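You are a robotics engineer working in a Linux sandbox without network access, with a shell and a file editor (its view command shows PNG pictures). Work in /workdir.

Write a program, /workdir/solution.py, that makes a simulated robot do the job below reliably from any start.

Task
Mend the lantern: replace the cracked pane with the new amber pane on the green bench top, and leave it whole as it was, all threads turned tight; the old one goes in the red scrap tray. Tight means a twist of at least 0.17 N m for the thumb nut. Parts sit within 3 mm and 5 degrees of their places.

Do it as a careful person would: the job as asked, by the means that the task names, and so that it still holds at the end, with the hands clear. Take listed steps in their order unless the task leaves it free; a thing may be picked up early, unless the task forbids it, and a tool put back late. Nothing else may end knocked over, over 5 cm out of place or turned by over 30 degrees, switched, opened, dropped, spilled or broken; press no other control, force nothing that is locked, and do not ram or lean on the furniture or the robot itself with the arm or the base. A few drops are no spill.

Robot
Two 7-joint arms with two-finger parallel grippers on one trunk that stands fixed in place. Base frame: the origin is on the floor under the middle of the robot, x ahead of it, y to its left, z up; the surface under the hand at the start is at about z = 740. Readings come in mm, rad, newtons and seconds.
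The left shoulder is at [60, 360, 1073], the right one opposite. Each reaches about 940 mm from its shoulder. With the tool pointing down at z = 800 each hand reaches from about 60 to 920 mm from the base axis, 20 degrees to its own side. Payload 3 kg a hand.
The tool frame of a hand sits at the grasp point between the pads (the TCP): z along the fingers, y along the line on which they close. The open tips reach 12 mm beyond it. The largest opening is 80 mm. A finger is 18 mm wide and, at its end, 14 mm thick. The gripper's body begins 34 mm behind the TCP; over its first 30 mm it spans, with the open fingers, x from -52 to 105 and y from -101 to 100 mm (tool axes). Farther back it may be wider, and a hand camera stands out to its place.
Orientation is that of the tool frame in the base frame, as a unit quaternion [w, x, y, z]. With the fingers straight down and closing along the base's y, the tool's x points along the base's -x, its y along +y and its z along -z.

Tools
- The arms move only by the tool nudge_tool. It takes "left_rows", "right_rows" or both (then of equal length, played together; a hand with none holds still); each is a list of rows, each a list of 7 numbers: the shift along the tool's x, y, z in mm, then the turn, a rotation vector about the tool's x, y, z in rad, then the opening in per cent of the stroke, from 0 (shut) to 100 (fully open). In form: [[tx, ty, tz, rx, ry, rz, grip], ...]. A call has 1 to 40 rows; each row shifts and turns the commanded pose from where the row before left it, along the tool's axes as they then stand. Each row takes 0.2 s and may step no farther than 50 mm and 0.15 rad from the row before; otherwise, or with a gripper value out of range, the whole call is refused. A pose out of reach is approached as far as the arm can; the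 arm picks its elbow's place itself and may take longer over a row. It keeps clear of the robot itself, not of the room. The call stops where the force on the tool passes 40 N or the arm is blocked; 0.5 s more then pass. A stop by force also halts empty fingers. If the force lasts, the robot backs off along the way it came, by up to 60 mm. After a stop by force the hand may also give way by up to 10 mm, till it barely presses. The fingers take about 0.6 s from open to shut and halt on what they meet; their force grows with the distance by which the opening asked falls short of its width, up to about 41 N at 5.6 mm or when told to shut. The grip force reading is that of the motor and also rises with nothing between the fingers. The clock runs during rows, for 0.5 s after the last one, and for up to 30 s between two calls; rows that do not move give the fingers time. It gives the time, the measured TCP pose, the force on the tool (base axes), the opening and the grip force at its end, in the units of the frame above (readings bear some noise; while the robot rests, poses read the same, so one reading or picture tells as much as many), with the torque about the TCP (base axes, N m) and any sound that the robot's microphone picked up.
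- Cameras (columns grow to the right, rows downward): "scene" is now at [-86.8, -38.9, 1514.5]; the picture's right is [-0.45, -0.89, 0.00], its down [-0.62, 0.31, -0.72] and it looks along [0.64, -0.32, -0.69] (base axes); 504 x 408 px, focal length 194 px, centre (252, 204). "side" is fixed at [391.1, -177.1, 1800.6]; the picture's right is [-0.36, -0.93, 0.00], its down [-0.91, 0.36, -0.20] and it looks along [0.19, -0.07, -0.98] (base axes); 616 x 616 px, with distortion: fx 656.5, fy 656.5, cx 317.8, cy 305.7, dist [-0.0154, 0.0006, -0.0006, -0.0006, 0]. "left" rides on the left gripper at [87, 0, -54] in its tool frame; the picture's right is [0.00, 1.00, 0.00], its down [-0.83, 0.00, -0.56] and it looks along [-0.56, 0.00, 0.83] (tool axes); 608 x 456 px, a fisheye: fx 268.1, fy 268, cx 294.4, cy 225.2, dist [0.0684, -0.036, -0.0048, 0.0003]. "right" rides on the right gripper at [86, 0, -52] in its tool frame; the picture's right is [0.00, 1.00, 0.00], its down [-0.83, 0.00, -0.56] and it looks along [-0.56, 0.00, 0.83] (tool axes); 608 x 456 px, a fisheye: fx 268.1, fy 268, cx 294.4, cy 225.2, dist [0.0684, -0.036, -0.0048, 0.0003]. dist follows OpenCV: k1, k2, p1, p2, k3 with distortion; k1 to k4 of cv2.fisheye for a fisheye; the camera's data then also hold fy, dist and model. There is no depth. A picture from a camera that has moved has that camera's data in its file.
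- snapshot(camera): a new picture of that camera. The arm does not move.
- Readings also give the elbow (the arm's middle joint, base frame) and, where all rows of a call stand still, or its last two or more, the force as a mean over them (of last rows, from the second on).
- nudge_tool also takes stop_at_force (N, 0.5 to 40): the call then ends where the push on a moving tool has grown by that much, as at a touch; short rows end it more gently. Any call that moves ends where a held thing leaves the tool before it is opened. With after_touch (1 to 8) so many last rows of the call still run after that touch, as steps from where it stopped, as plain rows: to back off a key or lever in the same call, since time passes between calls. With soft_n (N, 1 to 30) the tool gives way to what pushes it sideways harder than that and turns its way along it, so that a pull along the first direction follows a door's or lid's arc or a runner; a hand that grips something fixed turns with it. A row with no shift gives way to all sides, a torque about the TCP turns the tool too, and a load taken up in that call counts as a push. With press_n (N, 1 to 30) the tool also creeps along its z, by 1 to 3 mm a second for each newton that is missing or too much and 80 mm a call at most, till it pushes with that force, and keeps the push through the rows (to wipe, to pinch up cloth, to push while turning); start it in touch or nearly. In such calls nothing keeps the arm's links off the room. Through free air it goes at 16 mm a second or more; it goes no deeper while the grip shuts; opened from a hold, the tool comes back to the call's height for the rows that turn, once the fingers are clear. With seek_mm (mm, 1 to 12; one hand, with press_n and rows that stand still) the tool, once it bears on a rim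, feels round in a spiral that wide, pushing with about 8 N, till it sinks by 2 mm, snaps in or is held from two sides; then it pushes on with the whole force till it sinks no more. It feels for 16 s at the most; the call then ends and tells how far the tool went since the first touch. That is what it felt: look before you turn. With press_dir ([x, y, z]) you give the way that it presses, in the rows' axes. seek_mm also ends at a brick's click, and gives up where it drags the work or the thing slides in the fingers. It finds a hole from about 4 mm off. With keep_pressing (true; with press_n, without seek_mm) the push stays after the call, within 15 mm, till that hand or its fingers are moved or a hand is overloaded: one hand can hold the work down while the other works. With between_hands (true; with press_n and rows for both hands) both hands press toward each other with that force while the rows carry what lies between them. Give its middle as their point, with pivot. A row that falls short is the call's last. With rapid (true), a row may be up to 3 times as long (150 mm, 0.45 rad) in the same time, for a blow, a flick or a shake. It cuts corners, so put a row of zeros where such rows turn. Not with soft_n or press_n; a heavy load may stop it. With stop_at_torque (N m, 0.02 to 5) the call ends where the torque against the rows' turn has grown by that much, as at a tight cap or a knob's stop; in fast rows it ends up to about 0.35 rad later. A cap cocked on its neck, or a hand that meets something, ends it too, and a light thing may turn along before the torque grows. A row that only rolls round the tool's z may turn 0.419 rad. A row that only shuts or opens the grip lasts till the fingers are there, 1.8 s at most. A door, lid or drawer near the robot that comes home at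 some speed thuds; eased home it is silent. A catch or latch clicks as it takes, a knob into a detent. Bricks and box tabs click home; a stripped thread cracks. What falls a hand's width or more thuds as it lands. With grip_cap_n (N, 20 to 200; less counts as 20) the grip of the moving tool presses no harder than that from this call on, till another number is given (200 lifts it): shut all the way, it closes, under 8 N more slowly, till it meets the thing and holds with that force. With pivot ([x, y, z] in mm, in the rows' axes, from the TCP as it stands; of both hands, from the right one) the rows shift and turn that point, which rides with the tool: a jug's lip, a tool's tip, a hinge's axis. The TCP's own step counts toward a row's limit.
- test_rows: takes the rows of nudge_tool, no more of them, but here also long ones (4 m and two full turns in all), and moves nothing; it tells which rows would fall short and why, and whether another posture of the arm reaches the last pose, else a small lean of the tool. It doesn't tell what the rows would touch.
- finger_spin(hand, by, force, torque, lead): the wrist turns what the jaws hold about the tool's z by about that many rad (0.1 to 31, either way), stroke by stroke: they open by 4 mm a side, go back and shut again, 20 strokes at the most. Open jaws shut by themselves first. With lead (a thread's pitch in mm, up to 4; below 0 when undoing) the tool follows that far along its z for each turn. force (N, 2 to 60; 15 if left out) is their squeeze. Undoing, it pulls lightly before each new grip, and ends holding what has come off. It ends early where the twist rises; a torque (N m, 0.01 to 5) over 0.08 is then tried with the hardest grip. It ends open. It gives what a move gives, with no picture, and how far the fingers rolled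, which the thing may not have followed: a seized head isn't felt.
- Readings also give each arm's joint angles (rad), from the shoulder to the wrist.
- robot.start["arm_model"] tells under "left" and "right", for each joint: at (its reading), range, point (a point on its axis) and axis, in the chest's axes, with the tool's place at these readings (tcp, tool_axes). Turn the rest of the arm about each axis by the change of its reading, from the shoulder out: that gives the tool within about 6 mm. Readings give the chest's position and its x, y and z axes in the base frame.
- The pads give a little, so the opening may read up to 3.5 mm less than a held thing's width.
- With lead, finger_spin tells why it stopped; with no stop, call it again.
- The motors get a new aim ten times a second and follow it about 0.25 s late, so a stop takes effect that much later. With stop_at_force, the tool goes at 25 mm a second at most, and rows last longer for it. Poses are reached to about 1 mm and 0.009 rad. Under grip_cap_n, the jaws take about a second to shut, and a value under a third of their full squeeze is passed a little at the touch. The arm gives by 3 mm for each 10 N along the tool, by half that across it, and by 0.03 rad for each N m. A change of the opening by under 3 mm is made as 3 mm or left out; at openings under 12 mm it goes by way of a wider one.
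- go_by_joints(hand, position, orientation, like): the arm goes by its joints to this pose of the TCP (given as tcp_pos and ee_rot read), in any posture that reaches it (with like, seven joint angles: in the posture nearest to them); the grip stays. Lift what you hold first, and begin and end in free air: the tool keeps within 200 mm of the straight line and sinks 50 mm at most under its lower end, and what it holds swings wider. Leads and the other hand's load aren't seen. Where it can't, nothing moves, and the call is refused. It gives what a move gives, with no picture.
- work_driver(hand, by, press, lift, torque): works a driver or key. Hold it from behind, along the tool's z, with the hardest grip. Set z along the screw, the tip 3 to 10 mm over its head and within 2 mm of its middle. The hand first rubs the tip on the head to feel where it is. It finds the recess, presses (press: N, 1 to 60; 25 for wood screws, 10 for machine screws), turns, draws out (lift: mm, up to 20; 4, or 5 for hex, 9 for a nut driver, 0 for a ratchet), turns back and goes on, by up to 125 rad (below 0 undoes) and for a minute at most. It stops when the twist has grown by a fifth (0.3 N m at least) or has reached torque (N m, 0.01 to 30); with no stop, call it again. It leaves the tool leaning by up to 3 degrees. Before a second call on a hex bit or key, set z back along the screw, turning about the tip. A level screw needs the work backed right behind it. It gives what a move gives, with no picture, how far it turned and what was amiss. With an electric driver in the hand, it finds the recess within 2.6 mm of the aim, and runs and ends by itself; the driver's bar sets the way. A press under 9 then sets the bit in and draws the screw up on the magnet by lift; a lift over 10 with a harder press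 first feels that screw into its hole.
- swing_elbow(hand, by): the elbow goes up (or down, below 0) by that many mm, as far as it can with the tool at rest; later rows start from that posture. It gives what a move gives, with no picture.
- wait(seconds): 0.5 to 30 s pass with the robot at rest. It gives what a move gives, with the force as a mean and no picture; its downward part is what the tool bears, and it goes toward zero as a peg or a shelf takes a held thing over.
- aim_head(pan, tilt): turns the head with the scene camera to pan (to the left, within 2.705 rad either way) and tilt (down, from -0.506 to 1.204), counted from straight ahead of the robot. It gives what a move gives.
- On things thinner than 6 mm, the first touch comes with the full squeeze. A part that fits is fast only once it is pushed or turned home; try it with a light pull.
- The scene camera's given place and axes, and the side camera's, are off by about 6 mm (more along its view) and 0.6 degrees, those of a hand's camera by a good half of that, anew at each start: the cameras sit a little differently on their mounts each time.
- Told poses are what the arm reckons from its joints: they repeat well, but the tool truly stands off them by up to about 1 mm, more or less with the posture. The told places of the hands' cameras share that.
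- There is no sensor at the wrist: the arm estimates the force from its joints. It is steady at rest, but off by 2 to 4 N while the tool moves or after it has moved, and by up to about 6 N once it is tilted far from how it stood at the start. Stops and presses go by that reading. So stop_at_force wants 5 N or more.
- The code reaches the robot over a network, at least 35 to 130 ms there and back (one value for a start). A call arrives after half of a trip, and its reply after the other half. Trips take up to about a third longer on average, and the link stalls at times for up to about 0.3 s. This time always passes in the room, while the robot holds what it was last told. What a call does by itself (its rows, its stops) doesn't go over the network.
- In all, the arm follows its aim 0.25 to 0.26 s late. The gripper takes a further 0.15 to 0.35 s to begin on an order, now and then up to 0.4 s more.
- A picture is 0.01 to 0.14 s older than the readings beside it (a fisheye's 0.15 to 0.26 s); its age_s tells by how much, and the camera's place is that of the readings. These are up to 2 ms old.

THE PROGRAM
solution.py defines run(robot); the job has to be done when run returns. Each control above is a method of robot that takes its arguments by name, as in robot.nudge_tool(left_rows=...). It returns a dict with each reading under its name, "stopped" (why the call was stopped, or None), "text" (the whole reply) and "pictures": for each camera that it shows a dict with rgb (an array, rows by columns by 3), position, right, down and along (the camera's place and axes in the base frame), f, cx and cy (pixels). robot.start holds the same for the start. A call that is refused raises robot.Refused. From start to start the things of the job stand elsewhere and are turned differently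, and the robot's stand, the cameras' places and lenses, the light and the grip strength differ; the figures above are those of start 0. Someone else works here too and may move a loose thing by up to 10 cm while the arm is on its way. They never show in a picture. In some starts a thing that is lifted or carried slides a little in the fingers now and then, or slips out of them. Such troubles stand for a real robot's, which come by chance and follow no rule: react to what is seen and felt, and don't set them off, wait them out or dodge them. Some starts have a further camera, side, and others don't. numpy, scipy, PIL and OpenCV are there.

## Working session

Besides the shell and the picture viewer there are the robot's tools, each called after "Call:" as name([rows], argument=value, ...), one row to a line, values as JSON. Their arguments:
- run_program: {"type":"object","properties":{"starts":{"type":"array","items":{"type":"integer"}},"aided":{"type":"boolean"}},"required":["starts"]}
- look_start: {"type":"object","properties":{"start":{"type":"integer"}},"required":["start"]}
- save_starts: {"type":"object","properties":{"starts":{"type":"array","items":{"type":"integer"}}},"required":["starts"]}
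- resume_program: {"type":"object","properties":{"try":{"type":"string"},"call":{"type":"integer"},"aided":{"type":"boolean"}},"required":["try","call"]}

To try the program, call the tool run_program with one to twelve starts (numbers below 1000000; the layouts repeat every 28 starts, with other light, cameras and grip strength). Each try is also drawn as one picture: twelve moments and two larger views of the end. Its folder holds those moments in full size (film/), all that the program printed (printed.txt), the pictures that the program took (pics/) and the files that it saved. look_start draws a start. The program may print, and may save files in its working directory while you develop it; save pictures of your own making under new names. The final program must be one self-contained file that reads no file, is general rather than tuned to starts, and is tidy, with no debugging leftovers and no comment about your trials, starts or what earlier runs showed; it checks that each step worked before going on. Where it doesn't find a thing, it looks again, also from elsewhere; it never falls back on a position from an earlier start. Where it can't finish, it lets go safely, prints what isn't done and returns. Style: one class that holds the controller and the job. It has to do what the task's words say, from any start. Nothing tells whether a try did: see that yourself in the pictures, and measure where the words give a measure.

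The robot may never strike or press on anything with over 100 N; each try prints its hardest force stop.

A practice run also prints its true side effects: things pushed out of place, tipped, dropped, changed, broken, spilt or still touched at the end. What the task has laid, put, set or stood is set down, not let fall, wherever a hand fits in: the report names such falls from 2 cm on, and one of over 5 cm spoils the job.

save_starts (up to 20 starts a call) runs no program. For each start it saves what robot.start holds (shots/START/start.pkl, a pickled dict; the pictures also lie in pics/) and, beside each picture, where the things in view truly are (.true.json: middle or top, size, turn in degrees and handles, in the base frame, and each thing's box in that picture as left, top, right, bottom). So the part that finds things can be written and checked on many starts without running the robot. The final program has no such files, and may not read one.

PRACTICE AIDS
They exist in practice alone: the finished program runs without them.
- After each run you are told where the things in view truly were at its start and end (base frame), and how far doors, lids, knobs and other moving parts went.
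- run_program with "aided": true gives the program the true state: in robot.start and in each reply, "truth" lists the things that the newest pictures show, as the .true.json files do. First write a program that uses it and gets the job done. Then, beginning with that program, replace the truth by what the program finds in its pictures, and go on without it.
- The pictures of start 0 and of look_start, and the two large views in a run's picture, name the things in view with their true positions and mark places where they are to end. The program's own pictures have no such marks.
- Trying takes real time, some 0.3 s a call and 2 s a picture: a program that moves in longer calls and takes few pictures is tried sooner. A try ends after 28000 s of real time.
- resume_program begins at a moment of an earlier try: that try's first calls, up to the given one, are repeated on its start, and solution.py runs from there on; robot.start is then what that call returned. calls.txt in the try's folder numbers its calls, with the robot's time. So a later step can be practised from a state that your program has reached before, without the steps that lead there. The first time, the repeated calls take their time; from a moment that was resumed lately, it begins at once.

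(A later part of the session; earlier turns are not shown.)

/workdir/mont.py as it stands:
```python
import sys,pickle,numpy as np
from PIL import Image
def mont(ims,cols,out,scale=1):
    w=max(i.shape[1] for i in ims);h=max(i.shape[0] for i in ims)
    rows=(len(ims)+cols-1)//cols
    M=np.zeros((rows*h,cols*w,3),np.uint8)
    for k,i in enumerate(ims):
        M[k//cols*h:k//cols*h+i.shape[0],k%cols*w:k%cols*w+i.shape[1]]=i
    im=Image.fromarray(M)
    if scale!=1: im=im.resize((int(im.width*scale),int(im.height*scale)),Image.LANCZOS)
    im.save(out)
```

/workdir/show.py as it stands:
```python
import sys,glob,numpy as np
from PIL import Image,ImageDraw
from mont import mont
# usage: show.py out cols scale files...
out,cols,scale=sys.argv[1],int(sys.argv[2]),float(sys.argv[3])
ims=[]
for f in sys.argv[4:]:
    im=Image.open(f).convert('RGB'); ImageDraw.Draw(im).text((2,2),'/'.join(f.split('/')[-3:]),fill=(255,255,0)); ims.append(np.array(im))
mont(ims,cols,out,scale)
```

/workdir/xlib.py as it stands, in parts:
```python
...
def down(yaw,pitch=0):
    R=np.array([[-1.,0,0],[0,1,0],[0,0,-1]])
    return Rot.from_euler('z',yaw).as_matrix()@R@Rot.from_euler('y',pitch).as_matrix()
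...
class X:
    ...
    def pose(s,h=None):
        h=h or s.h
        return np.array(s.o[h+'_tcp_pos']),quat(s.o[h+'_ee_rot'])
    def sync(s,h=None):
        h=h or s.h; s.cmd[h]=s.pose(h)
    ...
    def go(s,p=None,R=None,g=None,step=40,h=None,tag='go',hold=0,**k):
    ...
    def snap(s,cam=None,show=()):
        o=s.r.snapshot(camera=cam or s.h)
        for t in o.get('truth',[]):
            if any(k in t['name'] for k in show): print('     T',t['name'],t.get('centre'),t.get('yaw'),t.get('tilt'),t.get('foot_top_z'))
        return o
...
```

View /workdir/my/a.png

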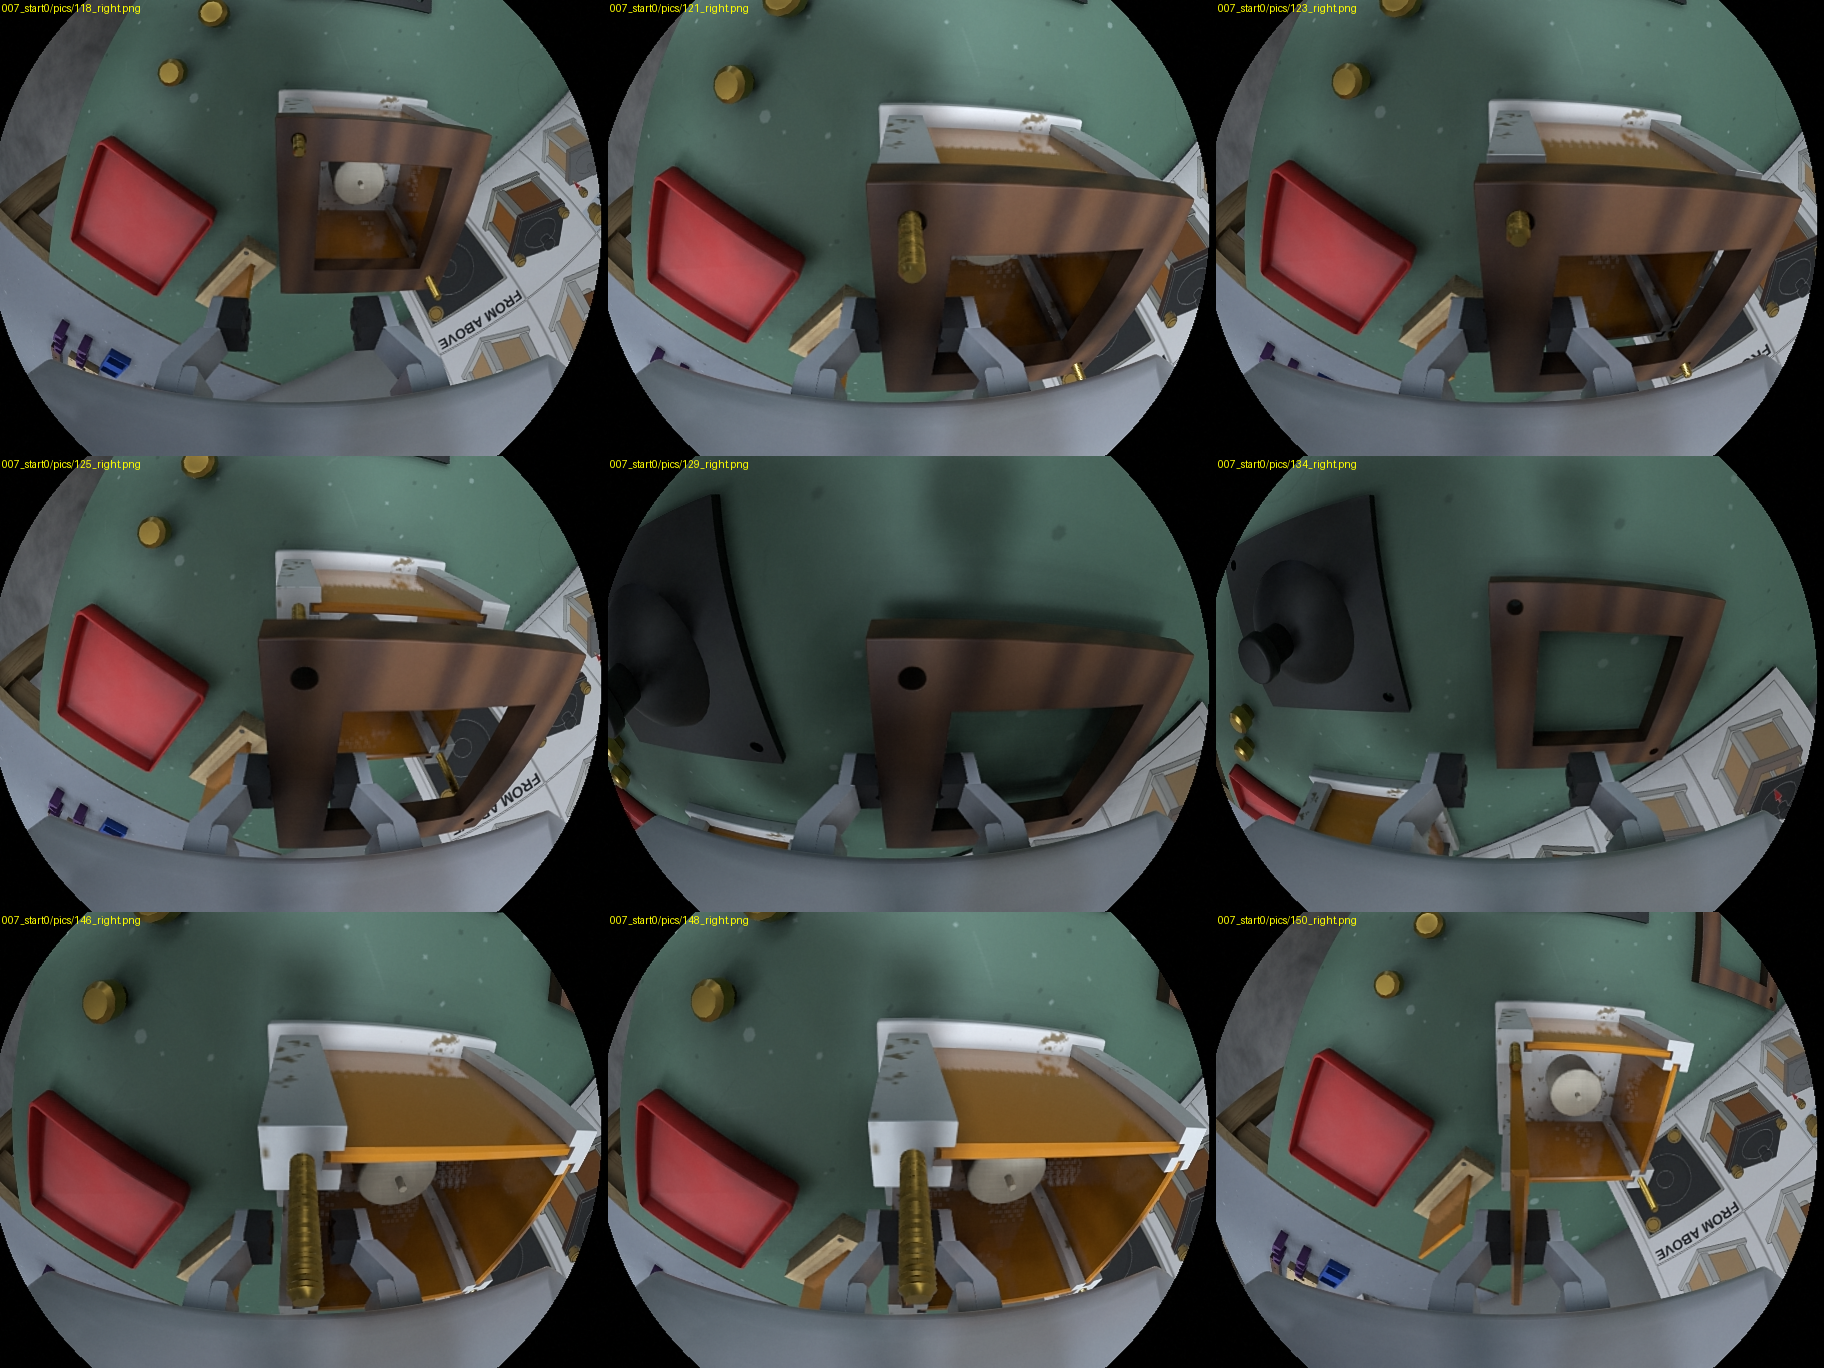

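View /workdir/my/b.png

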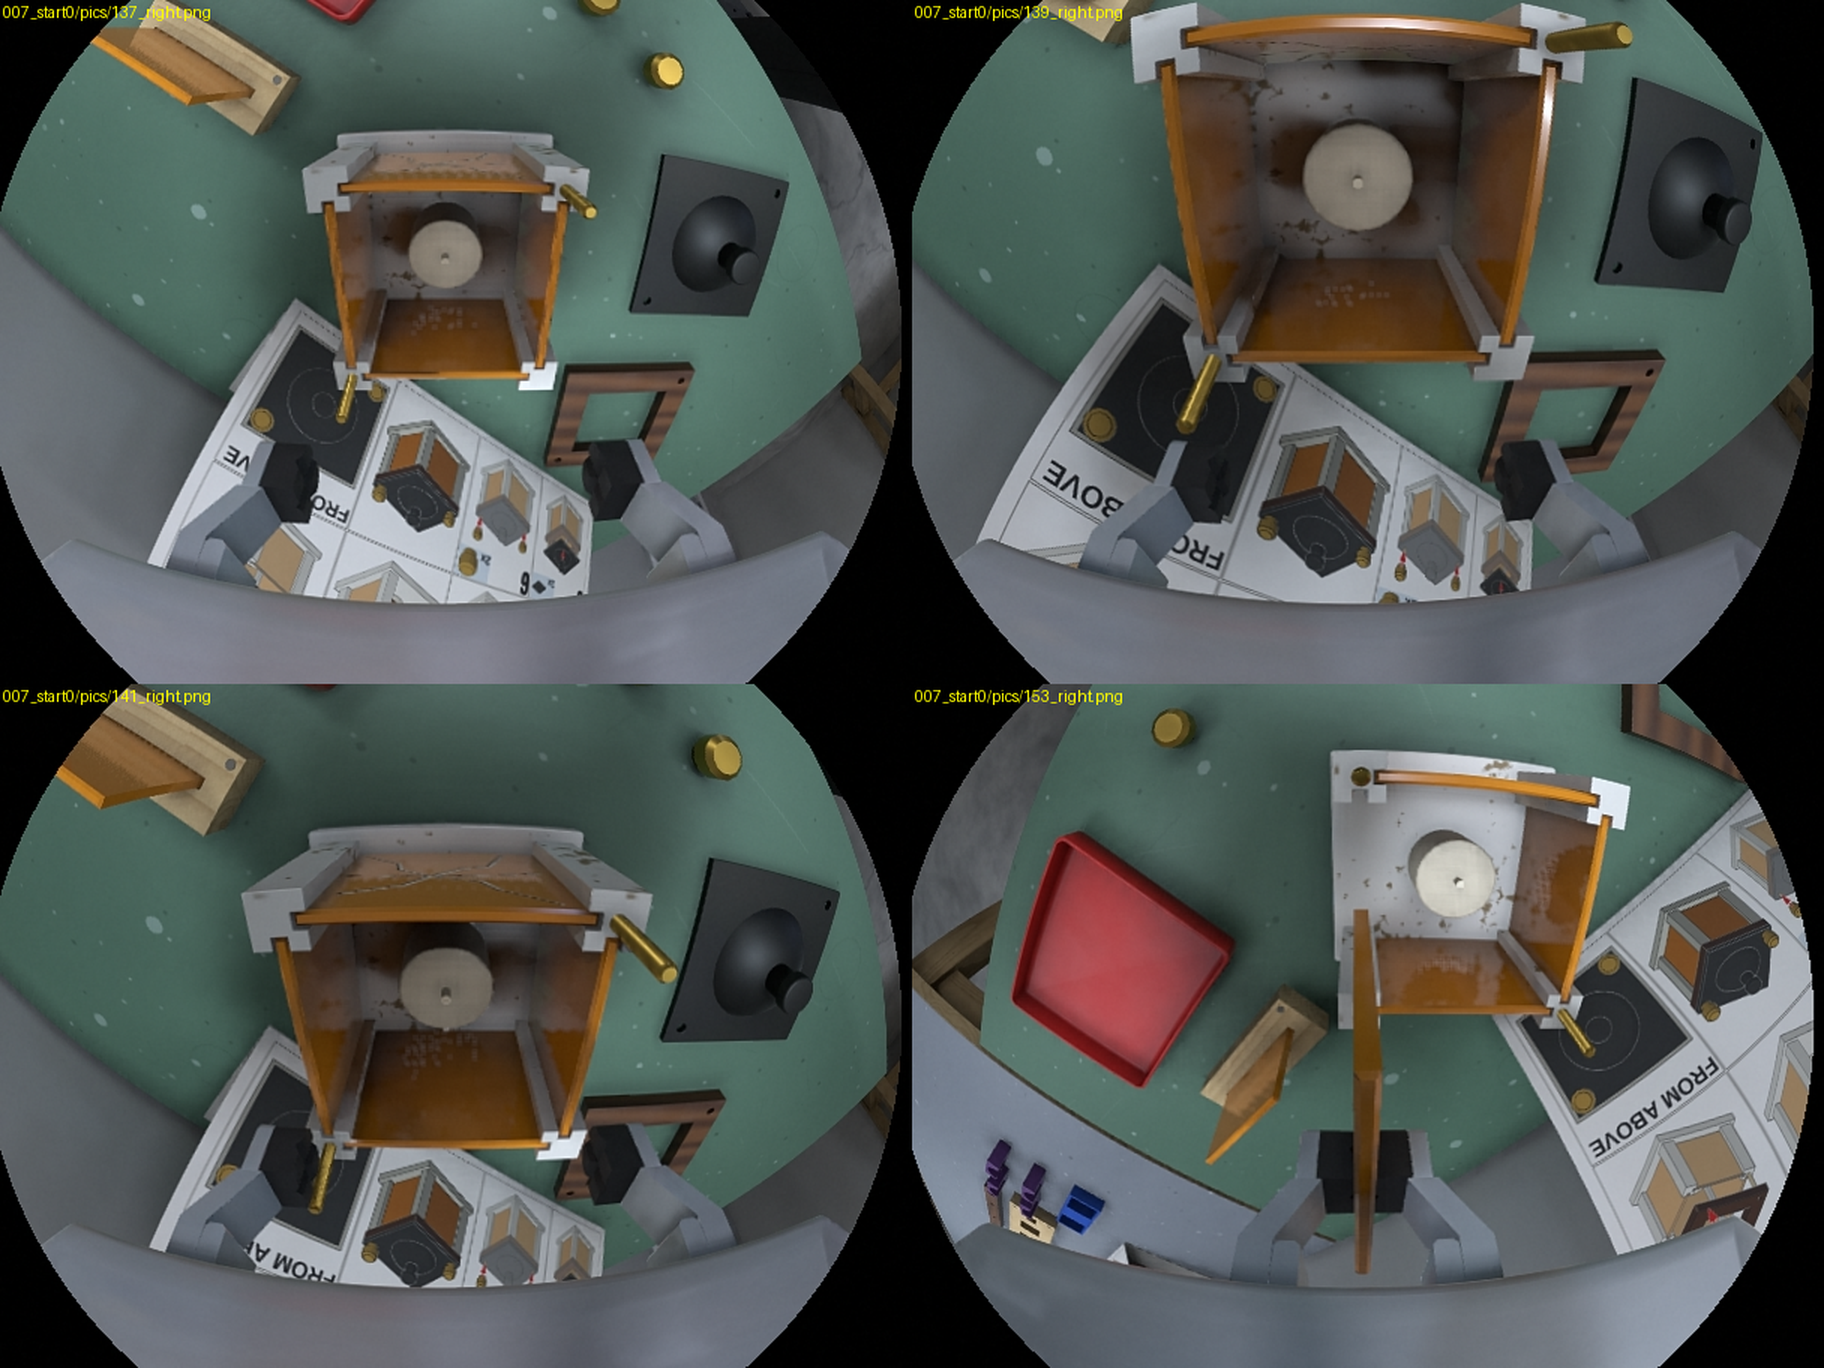

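```bash
cd /workdir; cat > solution.py <<'E'
import sys; sys.path.insert(0,'/workdir')
from xlib import *
def run(robot):
    x=X(robot)
    c=np.array([621,-303.,0])
    x.go([333,100,1127],down(0),h='left')
    x.go(c+[-50,0,960],down(0))
    def mv(d,tag,hold=0,rv=(0,0,0)):
        p0,R=x.pose()
        x.o=robot.nudge_tool(right_rows=[[float(v) for v in R.T@np.array(d)]+list(rv)+[100]]+[[0]*6+[100]]*hold)
        p1,R1=x.pose()
        print(tag,np.round(d,2),'->',(p1-p0).round(2),p1,Rot.from_matrix(R.T@R1).as_rotvec().round(3),x.o['right_contact_force'],x.o['time_s'])
    for i in range(4): mv([0,0,0],'zero')
    for i in range(8): mv([0.3,0,0],'x.3')
    for i in range(8): mv([-0.3,0,0],'x-.3')
    for i in range(6): mv([0,0.5,0],'y.5')
    for i in range(6): mv([0,-0.5,0],'y-.5',3)
    for i in range(6): mv([0,0,-2],'z-2')
    for i in range(6): mv([0,0,2],'z2')
    for i in range(6): mv([0,0,0],'rz',rv=(0,0,0.003))
    for i in range(6): mv([0,0,0],'rx',rv=(0.003,0,0))
    x.sync()
    # hand shape pictures
    x.go([480,-150,1000],down(0),g=42)
    L=Rot.from_euler('x',-1.2).as_matrix()@down(0)
    x.go([520,130,1040],L,h='left'); x.snap('left')
    x.go(R=down(np.pi/2)); x.snap('left')
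    x.go(R=down(np.pi*0.999)); x.snap('left')
    x.go(R=down(np.pi/2)); x.go(R=down(0)); x.go(R=down(-np.pi/2)); x.snap('left')
E
```

```text
(no output)
```

Call:
run_program(starts=[0], aided=true)

```text
start 0: the program ran to its end; ended at 71 s after 69 calls; force stops 0; side effects: none; picture: runs/008_start0/film.png
truly, at the start (base frame, mm): white lantern middle [621.0, -303.0, 807.0], turned -50.0 degrees; amber pane middle [588.0, -264.0, 795.0], turned 40.0 degrees; amber pane middle [620.0, -505.0, 791.0], turned -90.0 degrees; lantern frame middle [621.0, -303.0, 847.0], turned -50.0 degrees; lantern roof middle [621.0, -303.0, 878.0], turned -50.0 degrees; thumb nut middle [548.0, -297.0, 871.0], turned -50.0 degrees; thumb nut middle [695.0, -309.0, 871.0], turned -50.0 degrees; cracked pane middle [582.0, -337.0, 795.0], turned -50.0 degrees; red scrap tray top [480.0, -520.0, 744.0], turned -90.0 degrees; red scrap tray middle [480.0, -520.0, 752.0], turned -90.0 degrees
truly, at the end (base frame, mm): white lantern middle [621.0, -303.0, 807.0], turned -50.0 degrees; amber pane middle [661.0, -270.0, 795.0], turned -50.0 degrees; amber pane middle [588.0, -264.0, 795.0], turned 40.0 degrees; amber pane middle [620.0, -505.0, 791.0], turned -90.0 degrees; lantern frame middle [621.0, -303.0, 847.0], turned -50.0 degrees; lantern roof middle [621.0, -303.0, 878.0], turned -50.0 degrees; thumb nut middle [548.0, -297.0, 871.0], turned -50.0 degrees; thumb nut middle [695.0, -309.0, 871.0], turned -50.0 degrees; cracked pane middle [582.0, -337.0, 795.0], turned -50.0 degrees; red scrap tray top [480.0, -520.0, 744.0], turned -90.0 degrees; leaflet middle [815.0, -152.0, 885.0], turned -93.0 degrees; light switch rocker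 middle [885.0, 250.0, 1193.0], turned to 7.0 degrees (shut -7.0, open 7.0); red scrap tray middle [480.0, -520.0, 752.0], turned -90.0 degrees
truly, parts that move: light switch rocker turns from -7 (shut) to 7 (open) degrees: 7 at the start, 7 to 7 on the way, 7 at the end
0 0 2] -> [0.1 0.1 2.1] [ 571.2 -303.4  952.4] [0. 0. 0.] [-1.4, 0.9, 0.0] 38.7
z2 [0 0 2] -> [ 0.3 -0.1  2. ] [ 571.5 -303.5  954.4] [0. 0. 0.] [0.4, 0.5, 0.5] 39.4
z2 [0 0 2] -> [-0.4  0.2  2. ] [ 571.1 -303.3  956.4] [0. 0. 0.] [0.2, 1.2, 1.0] 40.2
z2 [0 0 2] -> [ 0.3 -0.4  2. ] [ 571.4 -303.7  958.4] [0. 0. 0.] [0.1, 0.0, 0.0] 40.9
z2 [0 0 2] -> [-0.1  0.4  2.6] [ 571.3 -303.3  961. ] [ 0.    -0.002  0.   ] [0.0, 0.8, 0.0] 41.7
rz [0 0 0] -> [ 0.   0.  -0.3] [ 571.3 -303.3  960.7] [-0.     0.002 -0.   ] [0.0, 0.7, -0.1] 42.4
rz [0 0 0] -> [0. 0. 0.] [ 571.3 -303.3  960.7] [0.    0.    0.008] [-0.3, 0.5, 0.6] 43.2
rz [0 0 0] -> [0. 0. 0.] [ 571.3 -303.3  960.7] [0. 0. 0.] [-0.2, 0.4, 0.7] 43.9
rz [0 0 0] -> [0. 0. 0.] [ 571.3 -303.3  960.7] [0. 0. 0.] [-0.3, 0.5, 0.7] 44.7
rz [0 0 0] -> [ 0.   0.  -0.1] [ 571.3 -303.3  960.6] [0.   0.   0.01] [-0.8, 1.1, 0.4] 45.4
rz [0 0 0] -> [0. 0. 0.] [ 571.3 -303.3  960.6] [0. 0. 0.] [-0.8, 1.2, 0.4] 46.2
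rx [0 0 0] -> [0.  0.  0.1] [ 571.3 -303.3  960.7] [0. 0. 0.] [-0.8, 1.1, 0.4] 46.9
rx [0 0 0] -> [0. 0. 0.] [ 571.3 -303.3  960.7] [0. 0. 0.] [-0.8, 1.2, 0.5] 47.7
rx [0 0 0] -> [ 0.1  0.2 -0.1] [ 571.4 -303.1  960.6] [0.008 0.004 0.   ] [-1.2, 1.7, 1.0] 48.4
rx [0 0 0] -> [-0.1 -0.1  0. ] [ 571.3 -303.2  960.6] [0. 0. 0.] [-1.2, 1.7, 1.0] 49.2
rx [0 0 0] -> [-0.1  0.1  0.1] [ 571.2 -303.1  960.7] [ 0.004 -0.008  0.002] [-1.9, 1.6, 0.5] 49.9
rx [0 0 0] -> [ 0.1  0.2 -0.1] [ 571.3 -302.9  960.6] [ 0.008  0.004 -0.002] [-1.4, 1.1, -0.1] 50.6
[52.9] go p [ 480.1 -150.  1000.1] err [0.1 0.  0.1] [ 0.    -0.002 -0.004] F [-1.1, 1.1, 1.3] M [-0.23, 0.06, -0.24] w 33.0 gf 0.1 | None
[55.5] go p [ 520.5  130.3 1039.5] err [ 0.5  0.3 -0.5] [-0.001  0.001  0.002] F [-0.4, -2.1, 1.2] M [0.03, -0.07, -0.02] w 80.1 gf 0.1 | None
[59.3] go p [ 480.1 -150.2 1000.1] err [ 0.1 -0.2  0.1] [ 0.     0.003 -0.003] F [-1.2, 0.8, 0.8] M [-0.01, 0.06, -0.06] w 33.0 gf 0.1 | None
[62.3] go p [ 479.9 -150.4 1000. ] err [-0.1 -0.4  0. ] [-0.    -0.004 -0.003] F [-0.5, 0.9, 0.3] M [-0.08, 0.05, -0.09] w 33.0 gf 0.0 | None
[65.3] go p [ 479.8 -150.6  999.9] err [-0.2 -0.6 -0.1] [ 0.     0.003 -0.006] F [-0.7, 1.3, -0.4] M [-0.3, 0.16, 0.02] w 33.0 gf 0.0 | None
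[68.2] go p [ 479.8 -150.4 1000. ] err [-0.2 -0.4  0. ] [ 0.002 -0.002 -0.006] F [-1.9, 2.0, 1.2] M [-0.12, -0.07, -0.14] w 33.0 gf 0.0 | None
[71.2] go p [ 479.9 -150.5 1000.4] err [-0.1 -0.5  0.4] [ 0.001  0.004 -0.006] F [-0.2, 1.2, 1.3] M [-0.05, 0.18, -0.13] w 33.0 gf 0.1 | None
```

```bash
cd /workdir; head -42 runs/008_start0/printed.txt | cut -c1-120;  P=runs/008_start0/pics; F=($(ls $P/*_left.png)); python3 show.py my/a.png 2 1.3 ${F[@]:1:4}
```

```text
[1.4] go p [ 332.4   99.8 1126.6] err [-0.6 -0.2 -0.4] [-0.002  0.    -0.002] F [0.7, -0.6, -0.2] M [0.11, 0.13, 0.07] w
[4.5] go p [ 570.7 -304.5  961.4] err [-0.3 -1.5  1.4] [0. 0. 0.] F [-0.7, 0.2, 1.3] M [-0.05, 0.16, -0.03] w 80.1 gf 0.
zero [0 0 0] -> [ 0.4  0.9 -1.2] [ 571.1 -303.6  960.2] [ 0.     0.    -0.002] [-0.7, -1.4, 1.9] 6.0
zero [0 0 0] -> [ 0.1 -0.1  0.1] [ 571.2 -303.7  960.3] [0. 0. 0.] [-0.6, -1.3, 1.8] 6.7
zero [0 0 0] -> [0.  0.1 0. ] [ 571.2 -303.6  960.3] [0. 0. 0.] [-0.6, -1.4, 1.8] 7.5
zero [0 0 0] -> [ 0.  -0.1  0. ] [ 571.2 -303.7  960.3] [0. 0. 0.] [-0.6, -1.4, 1.9] 8.2
x.3 [0.3 0.  0. ] -> [0.  0.1 0. ] [ 571.2 -303.6  960.3] [0. 0. 0.] [-0.6, -1.4, 1.8] 9.0
x.3 [0.3 0.  0. ] -> [0. 0. 0.] [ 571.2 -303.6  960.3] [0. 0. 0.] [-0.6, -1.4, 1.8] 9.7
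x.3 [0.3 0.  0. ] -> [0.5 0.9 0. ] [ 571.7 -302.7  960.3] [0. 0. 0.] [-1.1, -0.8, 1.4] 10.4
x.3 [0.3 0.  0. ] -> [ 0.7 -0.5 -0.1] [ 572.4 -303.2  960.2] [0. 0. 0.] [-1.2, -1.6, -0.7] 11.2
x.3 [0.3 0.  0. ] -> [-0.1  0.   0. ] [ 572.3 -303.2  960.2] [0. 0. 0.] [-1.3, -1.6, -0.6] 11.9
x.3 [0.3 0.  0. ] -> [0.1 0.  0.1] [ 572.4 -303.2  960.3] [0. 0. 0.] [-1.3, -1.7, -0.6] 12.7
x.3 [0.3 0.  0. ] -> [ 0.   0.  -0.1] [ 572.4 -303.2  960.2] [0. 0. 0.] [-1.3, -1.7, -0.7] 13.4
x.3 [0.3 0.  0. ] -> [ 1.1 -0.6  0.1] [ 573.5 -303.8  960.3] [0. 0. 0.] [-1.0, -0.4, -0.3] 14.2
x-.3 [-0.3  0.   0. ] -> [-0.1  0.1  0. ] [ 573.4 -303.7  960.3] [0. 0. 0.] [-1.1, -0.4, -0.3] 14.9
x-.3 [-0.3  0.   0. ] -> [-0.9  0.5 -0.1] [ 572.5 -303.2  960.2] [0. 0. 0.] [-0.4, -0.8, 0.2] 15.7
x-.3 [-0.3  0.   0. ] -> [ 0.1 -0.1  0. ] [ 572.6 -303.3  960.2] [0. 0. 0.] [-0.4, -0.7, 0.3] 16.4
x-.3 [-0.3  0.   0. ] -> [-0.1  0.   0. ] [ 572.5 -303.3  960.2] [0. 0. 0.] [-0.4, -0.7, 0.3] 17.2
x-.3 [-0.3  0.   0. ] -> [0.1 0.  0. ] [ 572.6 -303.3  960.2] [0. 0. 0.] [-0.4, -0.7, 0.3] 17.9
x-.3 [-0.3  0.   0. ] -> [-1.2  0.6  0. ] [ 571.4 -302.7  960.2] [0. 0. 0.] [-1.9, -1.0, 1.2] 18.7
x-.3 [-0.3  0.   0. ] -> [0.1 0.  0. ] [ 571.5 -302.7  960.2] [0. 0. 0.] [-1.9, -1.0, 1.3] 19.4
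x-.3 [-0.3  0.   0. ] -> [-0.5 -1.2  0. ] [ 571.  -303.9  960.2] [0. 0. 0.] [-1.0, -0.8, 0.9] 20.2
y.5 [0.  0.5 0. ] -> [0.5 1.  0.1] [ 571.5 -302.9  960.3] [0. 0. 0.] [-1.8, 1.0, 0.5] 20.9
y.5 [0.  0.5 0. ] -> [-0.7  0.8  0. ] [ 570.8 -302.1  960.3] [0. 0. 0.] [-1.4, -0.3, 1.0] 21.6
y.5 [0.  0.5 0. ] -> [ 0.3  0.9 -0.1] [ 571.1 -301.2  960.2] [0. 0. 0.] [-0.5, -0.5, 0.2] 22.4
y.5 [0.  0.5 0. ] -> [ 0.1 -0.1  0. ] [ 571.2 -301.3  960.2] [0. 0. 0.] [-0.4, -0.5, 0.2] 23.1
y.5 [0.  0.5 0. ] -> [0. 0. 0.] [ 571.2 -301.3  960.2] [0. 0. 0.] [-0.5, -0.5, 0.2] 23.9
y.5 [0.  0.5 0. ] -> [-0.7  1.6  0. ] [ 570.5 -299.7  960.2] [0. 0. 0.] [0.5, -1.0, 0.4] 24.6
y-.5 [ 0.  -0.5  0. ] -> [ 0.  -0.1  0. ] [ 570.5 -299.8  960.2] [0. 0. 0.] [0.5, -0.9, 0.4] 26.0
y-.5 [ 0.  -0.5  0. ] -> [ 0.6 -1.7  0. ] [ 571.1 -301.5  960.2] [0. 0. 0.] [-0.3, -0.2, 1.5] 27.3
y-.5 [ 0.  -0.5  0. ] -> [0.1 0.  0. ] [ 571.2 -301.5  960.2] [0. 0. 0.] [-0.2, -0.3, 1.6] 28.7
y-.5 [ 0.  -0.5  0. ] -> [-0.7 -0.7  0.1] [ 570.5 -302.2  960.3] [0. 0. 0.] [-0.8, -0.3, 0.9] 30.0
y-.5 [ 0.  -0.5  0. ] -> [0. 0. 0.] [ 570.5 -302.2  960.3] [0. 0. 0.] [-0.8, -0.3, 0.9] 31.4
y-.5 [ 0.  -0.5  0. ] -> [ 0.5 -1.5 -0.3] [ 571.  -303.7  960. ] [0. 0. 0.] [-0.8, 1.2, 1.8] 32.7
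z-2 [ 0  0 -2] -> [-0.1  0.2 -2.3] [ 570.9 -303.5  957.7] [0. 0. 0.] [0.3, 1.7, 0.4] 33.5
z-2 [ 0  0 -2] -> [ 0.3 -0.1 -1. ] [ 571.2 -303.6  956.7] [0. 0. 0.] [-0.1, 2.3, 0.2] 34.2
z-2 [ 0  0 -2] -> [-0.1  0.3 -2.1] [ 571.1 -303.3  954.6] [0. 0. 0.] [-0.3, 2.0, -0.1] 35.0
z-2 [ 0  0 -2] -> [ 0.2  0.  -2.4] [ 571.3 -303.3  952.2] [0. 0. 0.] [-0.6, 0.8, 0.6] 35.7
z-2 [ 0  0 -2] -> [ 0.2 -0.1 -1.5] [ 571.5 -303.4  950.7] [0. 0. 0.] [-1.0, 1.3, 0.1] 36.5
z-2 [ 0  0 -2] -> [ 0.1  0.  -2.1] [ 571.6 -303.4  948.6] [0. 0. 0.] [-1.8, 0.4, 0.3] 37.2
z2 [0 0 2] -> [-0.5 -0.1  1.7] [ 571.1 -303.5  950.3] [0. 0. 0.] [-1.9, 1.1, -0.3] 38.0
z2 [0 0 2] -> [0.1 0.1 2.1] [ 571.2 -303.4  952.4] [0. 0. 0.] [-1.4, 0.9, 0.0] 38.7
```

View /workdir/my/a.png

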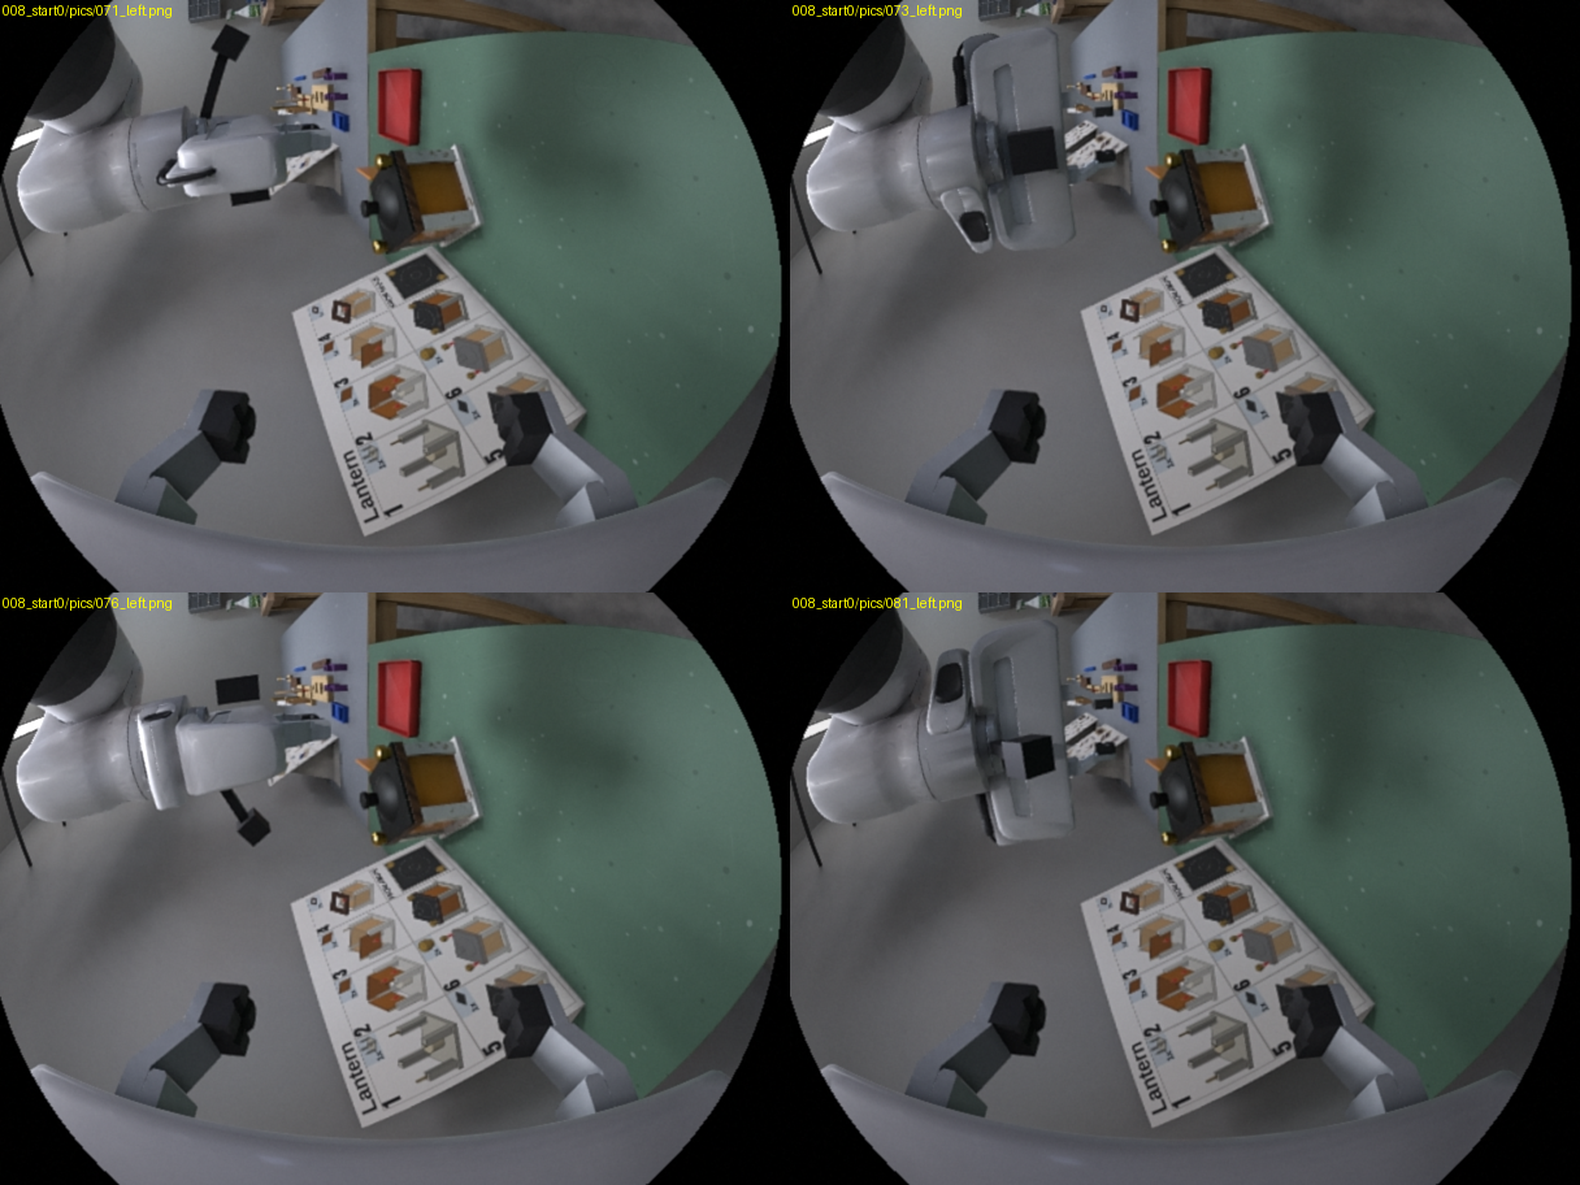

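```bash
cd /workdir; cat > dev.py <<'E'
import numpy as np, json, cv2, glob, pickle
from PIL import Image
from scipy.spatial.transform import Rotation as Rot
from mont import mont
np.set_printoptions(suppress=True,precision=3,linewidth=200)
def load(path):
    p=json.load(open(path[:-4]+'.json')); p={k:(np.array(v) if isinstance(v,list) else v) for k,v in p.items()}
    p['rgb']=np.array(Image.open(path).convert('RGB')); return p
def proj(p,P,d=np.zeros(6)):
    A=np.stack([p['right'],p['down'],p['along']],1)
    X=(P-p['position'])@A
    X=(X-d[:3])@Rot.from_rotvec(d[3:]).as_matrix()
    if p.get('model')=='fisheye':
        r=np.hypot(X[...,0],X[...,1])+1e-9; t=np.arctan2(r,X[...,2]);k=p['dist'];t2=t*t
        s=t*(1+t2*(k[0]+t2*(k[1]+t2*(k[2]+t2*k[3]))))/r
    else: s=1/X[...,2]
    return np.stack([p['f']*s*X[...,0]+p['cx'],p.get('fy',p['f'])*s*X[...,1]+p['cy']],-1)
def rect(p,o,u,v,ur,vr,res,d=np.zeros(6),grid=10):
    U,V=np.meshgrid(np.arange(ur[0],ur[1],res),np.arange(vr[1],vr[0],-res))
    uv=proj(p,np.array(o)+U[...,None]*u+V[...,None]*v,d).astype(np.float32)
    im=cv2.remap(p['rgb'],uv[...,0],uv[...,1],cv2.INTER_CUBIC)
    if grid:
        for a in range(int(np.ceil(ur[0]/grid))*grid,int(ur[1]),grid):
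            x=int(round((a-ur[0])/res)); im[::4,min(x,im.shape[1]-1)]=(0,255,255); cv2.putText(im,str(a),(x+2,12),0,.4,(255,255,0))
        for a in range(int(np.ceil(vr[0]/grid))*grid,int(vr[1]),grid):
            y=min(im.shape[0]-1,int(round((vr[1]-a)/res))); im[y,::4]=(0,255,255); cv2.putText(im,str(a),(2,y-2),0,.4,(255,255,0))
    return im
E
cat > t1.py <<'E'
from dev import *
# calibrate the right camera of start 0 from bench speckles: photometric agreement of z=740 orthophotos
from scipy.optimize import least_squares
files=sorted(glob.glob('runs/003_start0/pics/0[01]*_right.png'))[1:]+[f'runs/006_start0/pics/{k}_right.png' for k in('035','037','041','045','078','080','088','091','093','106','108','110','114')]+[f'runs/007_start0/pics/{k}_right.png' for k in('118','125','134','137','139','141','150','153')]
pics=[load(f) for f in files]
def unproj(p,uv,d):
    x=(uv[:,0]-p['cx'])/p['f'];y=(uv[:,1]-p['cy'])/p['fy'];td=np.hypot(x,y)+1e-9;t=td.copy();k=p['dist']
    for i in range(20): t2=t*t;t=td/(1+t2*(k[0]+t2*(k[1]+t2*(k[2]+t2*k[3]))))
    A=np.stack([p['right'],p['down'],p['along']],1)
    r=np.stack([np.sin(t)*x/td,np.sin(t)*y/td,np.cos(t)],1)@Rot.from_rotvec(d[3:]).as_matrix().T@A.T
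    return p['position']+A@d[:3],r
def spots(p):
    im=p['rgb'].astype(np.float32);g=im.mean(2)
    bg=cv2.medianBlur(p['rgb'],15).astype(np.float32)
    green=(bg[...,1]>bg[...,0]*1.2)&(bg[...,1]>bg[...,2]*1.05)
    green=cv2.erode(green.astype(np.uint8),np.ones((13,13)))>0
    dd=(cv2.GaussianBlur(g,(0,0),.7)/(bg.mean(2)+1)-1)*green
    n,l,st,c=cv2.connectedComponentsWithStats((dd>.12).astype(np.uint8))
    out=[]
    for i in range(1,n):
        if st[i,4]>=6:
            ys,xs=np.nonzero(l==i);w=dd[ys,xs]-.1;out.append([xs@w/w.sum(),ys@w/w.sum()])
    return np.array(out)
S=[spots(p) for p in pics]
d=np.zeros(6);z=740
for it,tol in enumerate([9,7,5,3,2,1.5]):
    W=[];I=[]
    for i,(p,s) in enumerate(zip(pics,S)):
        o,r=unproj(p,s,d);W.append(o+r*((z-o[2])/r[:,2])[:,None]);I+=[(i,j) for j in range(len(s))]
    W=np.vstack(W)
    from scipy.cluster.hierarchy import fclusterdata
    lab=fclusterdata(W[:,:2],tol*1.5,'distance',method='average')
    keep=np.array([np.sum(lab==l)>=3 for l in lab])
    def res(x):
        W=[]
        for p,s in zip(pics,S):
            o,r=unproj(p,s,x[:6]);W.append(o+r*((x[6]-o[2])/r[:,2])[:,None])
        W=np.vstack(W)[keep,:2];L=np.unique(lab[keep],return_inverse=True)[1]
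        m=np.stack([np.bincount(L,W[:,k])/np.bincount(L) for k in range(2)],1)
        return np.r_[(W-m[L]).ravel(),(x[6]-740)*30]
    r=least_squares(res,np.r_[d,z],loss='cauchy',f_scale=tol/4,x_scale=[1,1,1,.003,.003,.003,1]);d=r.x[:6];z=r.x[6]
    print(tol,keep.sum(),d,z,np.median(abs(r.fun)))
np.save('my/d0.npy',d)
E
python3 t1.py
cat > t2.py <<'E'
from dev import *
d=np.load('my/d0.npy')
a=np.radians(-49);u=np.array([np.cos(a),np.sin(a),0]);v=np.array([-u[1],u[0],0])
ims=[]
for k in('139','141'):
    p=load(f'runs/007_start0/pics/{k}_right.png')
    ims.append(rect(p,[620.6,-304,840],u,v,(-70,70),(-70,70),.16,d))
mont(ims,2,'my/a.png')
E
python3 t2.py
```

```text
9 325 [ -2.069   0.736 -10.913  -0.002  -0.001   0.001] 739.9997997392824 0.6993794711120245
7 320 [ -2.009   0.783 -11.015  -0.001  -0.001   0.002] 739.9998237893341 0.6216563467209966
5 317 [ -2.012   0.769 -10.971  -0.002  -0.002   0.002] 739.9998728143156 0.6261807827550427
3 301 [ -1.956   0.825 -10.862  -0.001  -0.002   0.003] 739.9999299292728 0.5774483408829383
2 285 [ -1.744   0.852 -10.8    -0.002  -0.003   0.004] 739.9999741743767 0.5088391131613861
1.5 240 [ -1.857   0.834 -10.841  -0.002  -0.003   0.004] 739.9999953107321 0.4181986273654843
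```

View /workdir/my/a.png

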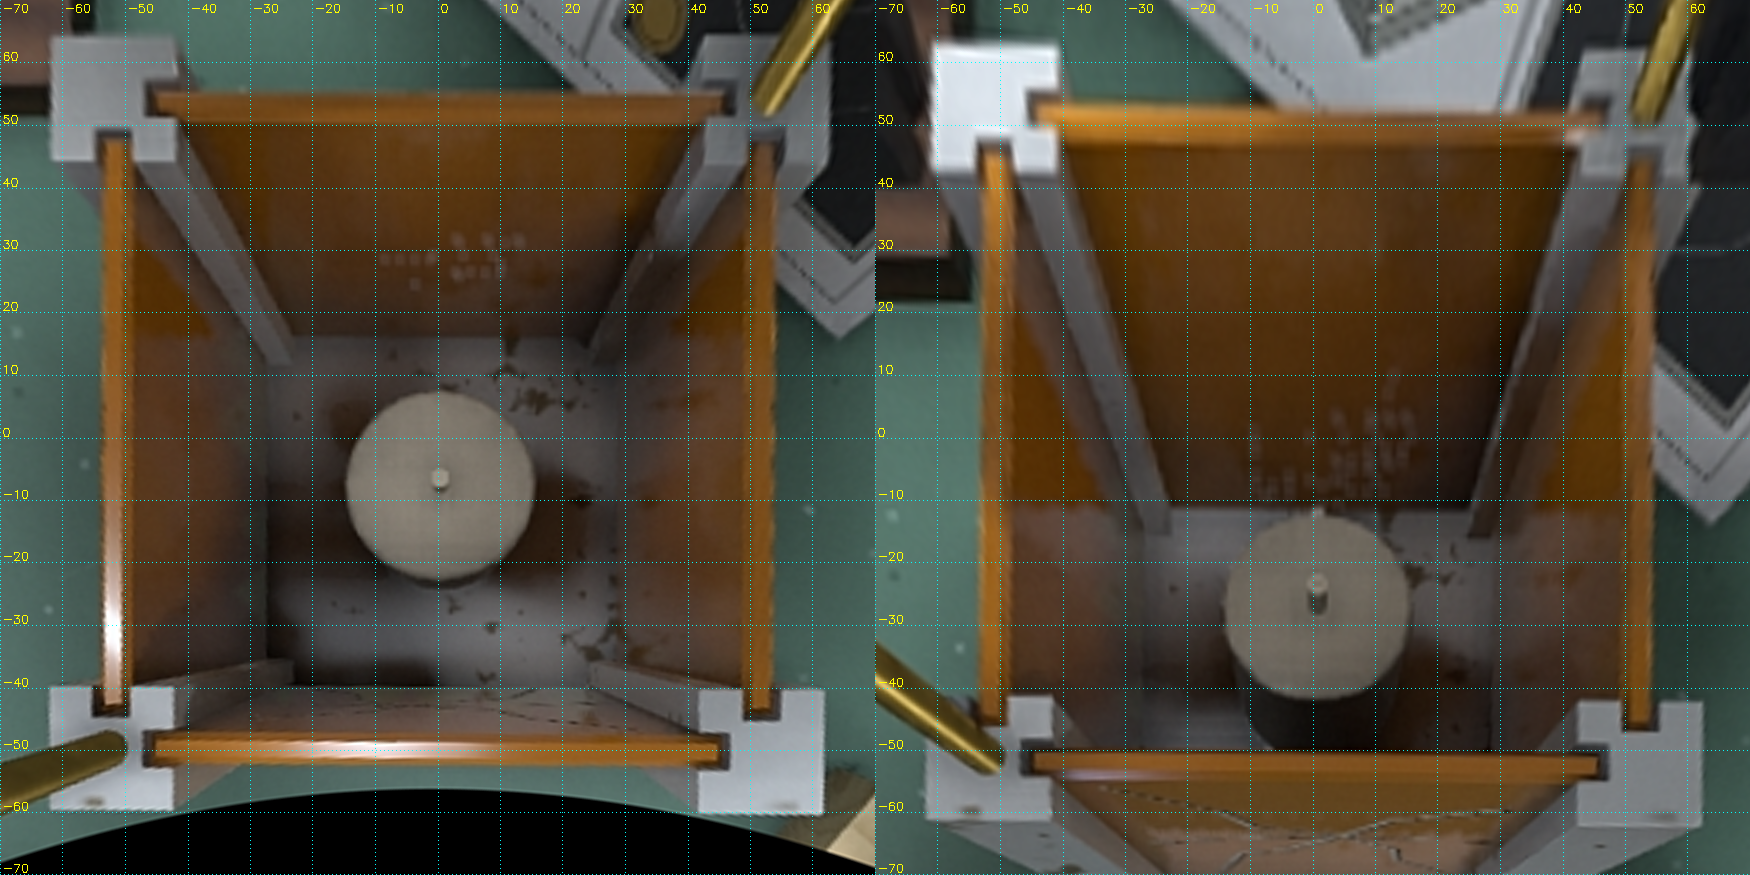

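```bash
cd /workdir; cat > solution.py <<'E'
import sys; sys.path.insert(0,'/workdir')
from xlib import *
def run(robot):
    T=robot.start['truth']
    L=[t for t in T if t['name']=='white lantern'][0]
    c=np.array(L['centre'])*[1,1,0]
    h='left' if c[1]>0 else 'right'; o='right' if h=='left' else 'left'
    y0=np.pi/4 if h=='left' else 0
    x=X(robot,h)
    log=[]
    def snap(tag):
        s=robot.snapshot(camera=h); log.append(dict(tag=tag,pic=s['pictures'][h],o={k:v for k,v in x.o.items() if k!='pictures'},truth=s['truth']))
        for t in s['truth']:
            if t['name'] in('white lantern','red scrap tray','leaflet') and 'centre' in t: print('    ',t['name'],t['centre'],t['yaw'])
    x.go([300,350 if o=='left' else -400,1150],down(0),h=o)
    f=np.array([np.cos(y0),np.sin(y0),0]);l=np.array([-f[1],f[0],0])
    x.go(c-f*30+[0,0,1120],down(y0),hold=4);snap('high')
    x.go(c+[0,0,990],down(y0),hold=4);snap('a')
    x.go(c+[0,0,950],down(y0+np.pi/2),hold=4);snap('b')
    x.go(c+[0,0,970],down(y0+np.pi*.95),hold=4);snap('c')
    x.go(c+[0,0,950],down(y0+np.pi/2))
    x.go(c+[0,0,940],down(y0),hold=0);snap('d0')
    x.go(hold=1);snap('d1')
    x.go(c+[0,0,950],down(y0-np.pi/2),hold=4);snap('e')
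    x.go(c-f*60+[0,0,960],down(y0,0.35),hold=4);snap('f')
    x.go(c-f*20+[0,0,970],down(y0,-0.3),hold=4);snap('g')
    x.go(c-f*130+[0,0,900],down(y0),hold=4);snap('h')
    x.go(c-f*130+[0,0,1000],down(y0))
    x.go(c-f*100-l*200+[0,0,1000],down(y0),hold=4);snap('i')
    pickle.dump(log,open('log.pkl','wb'))
E
```

```text
(no output)
```

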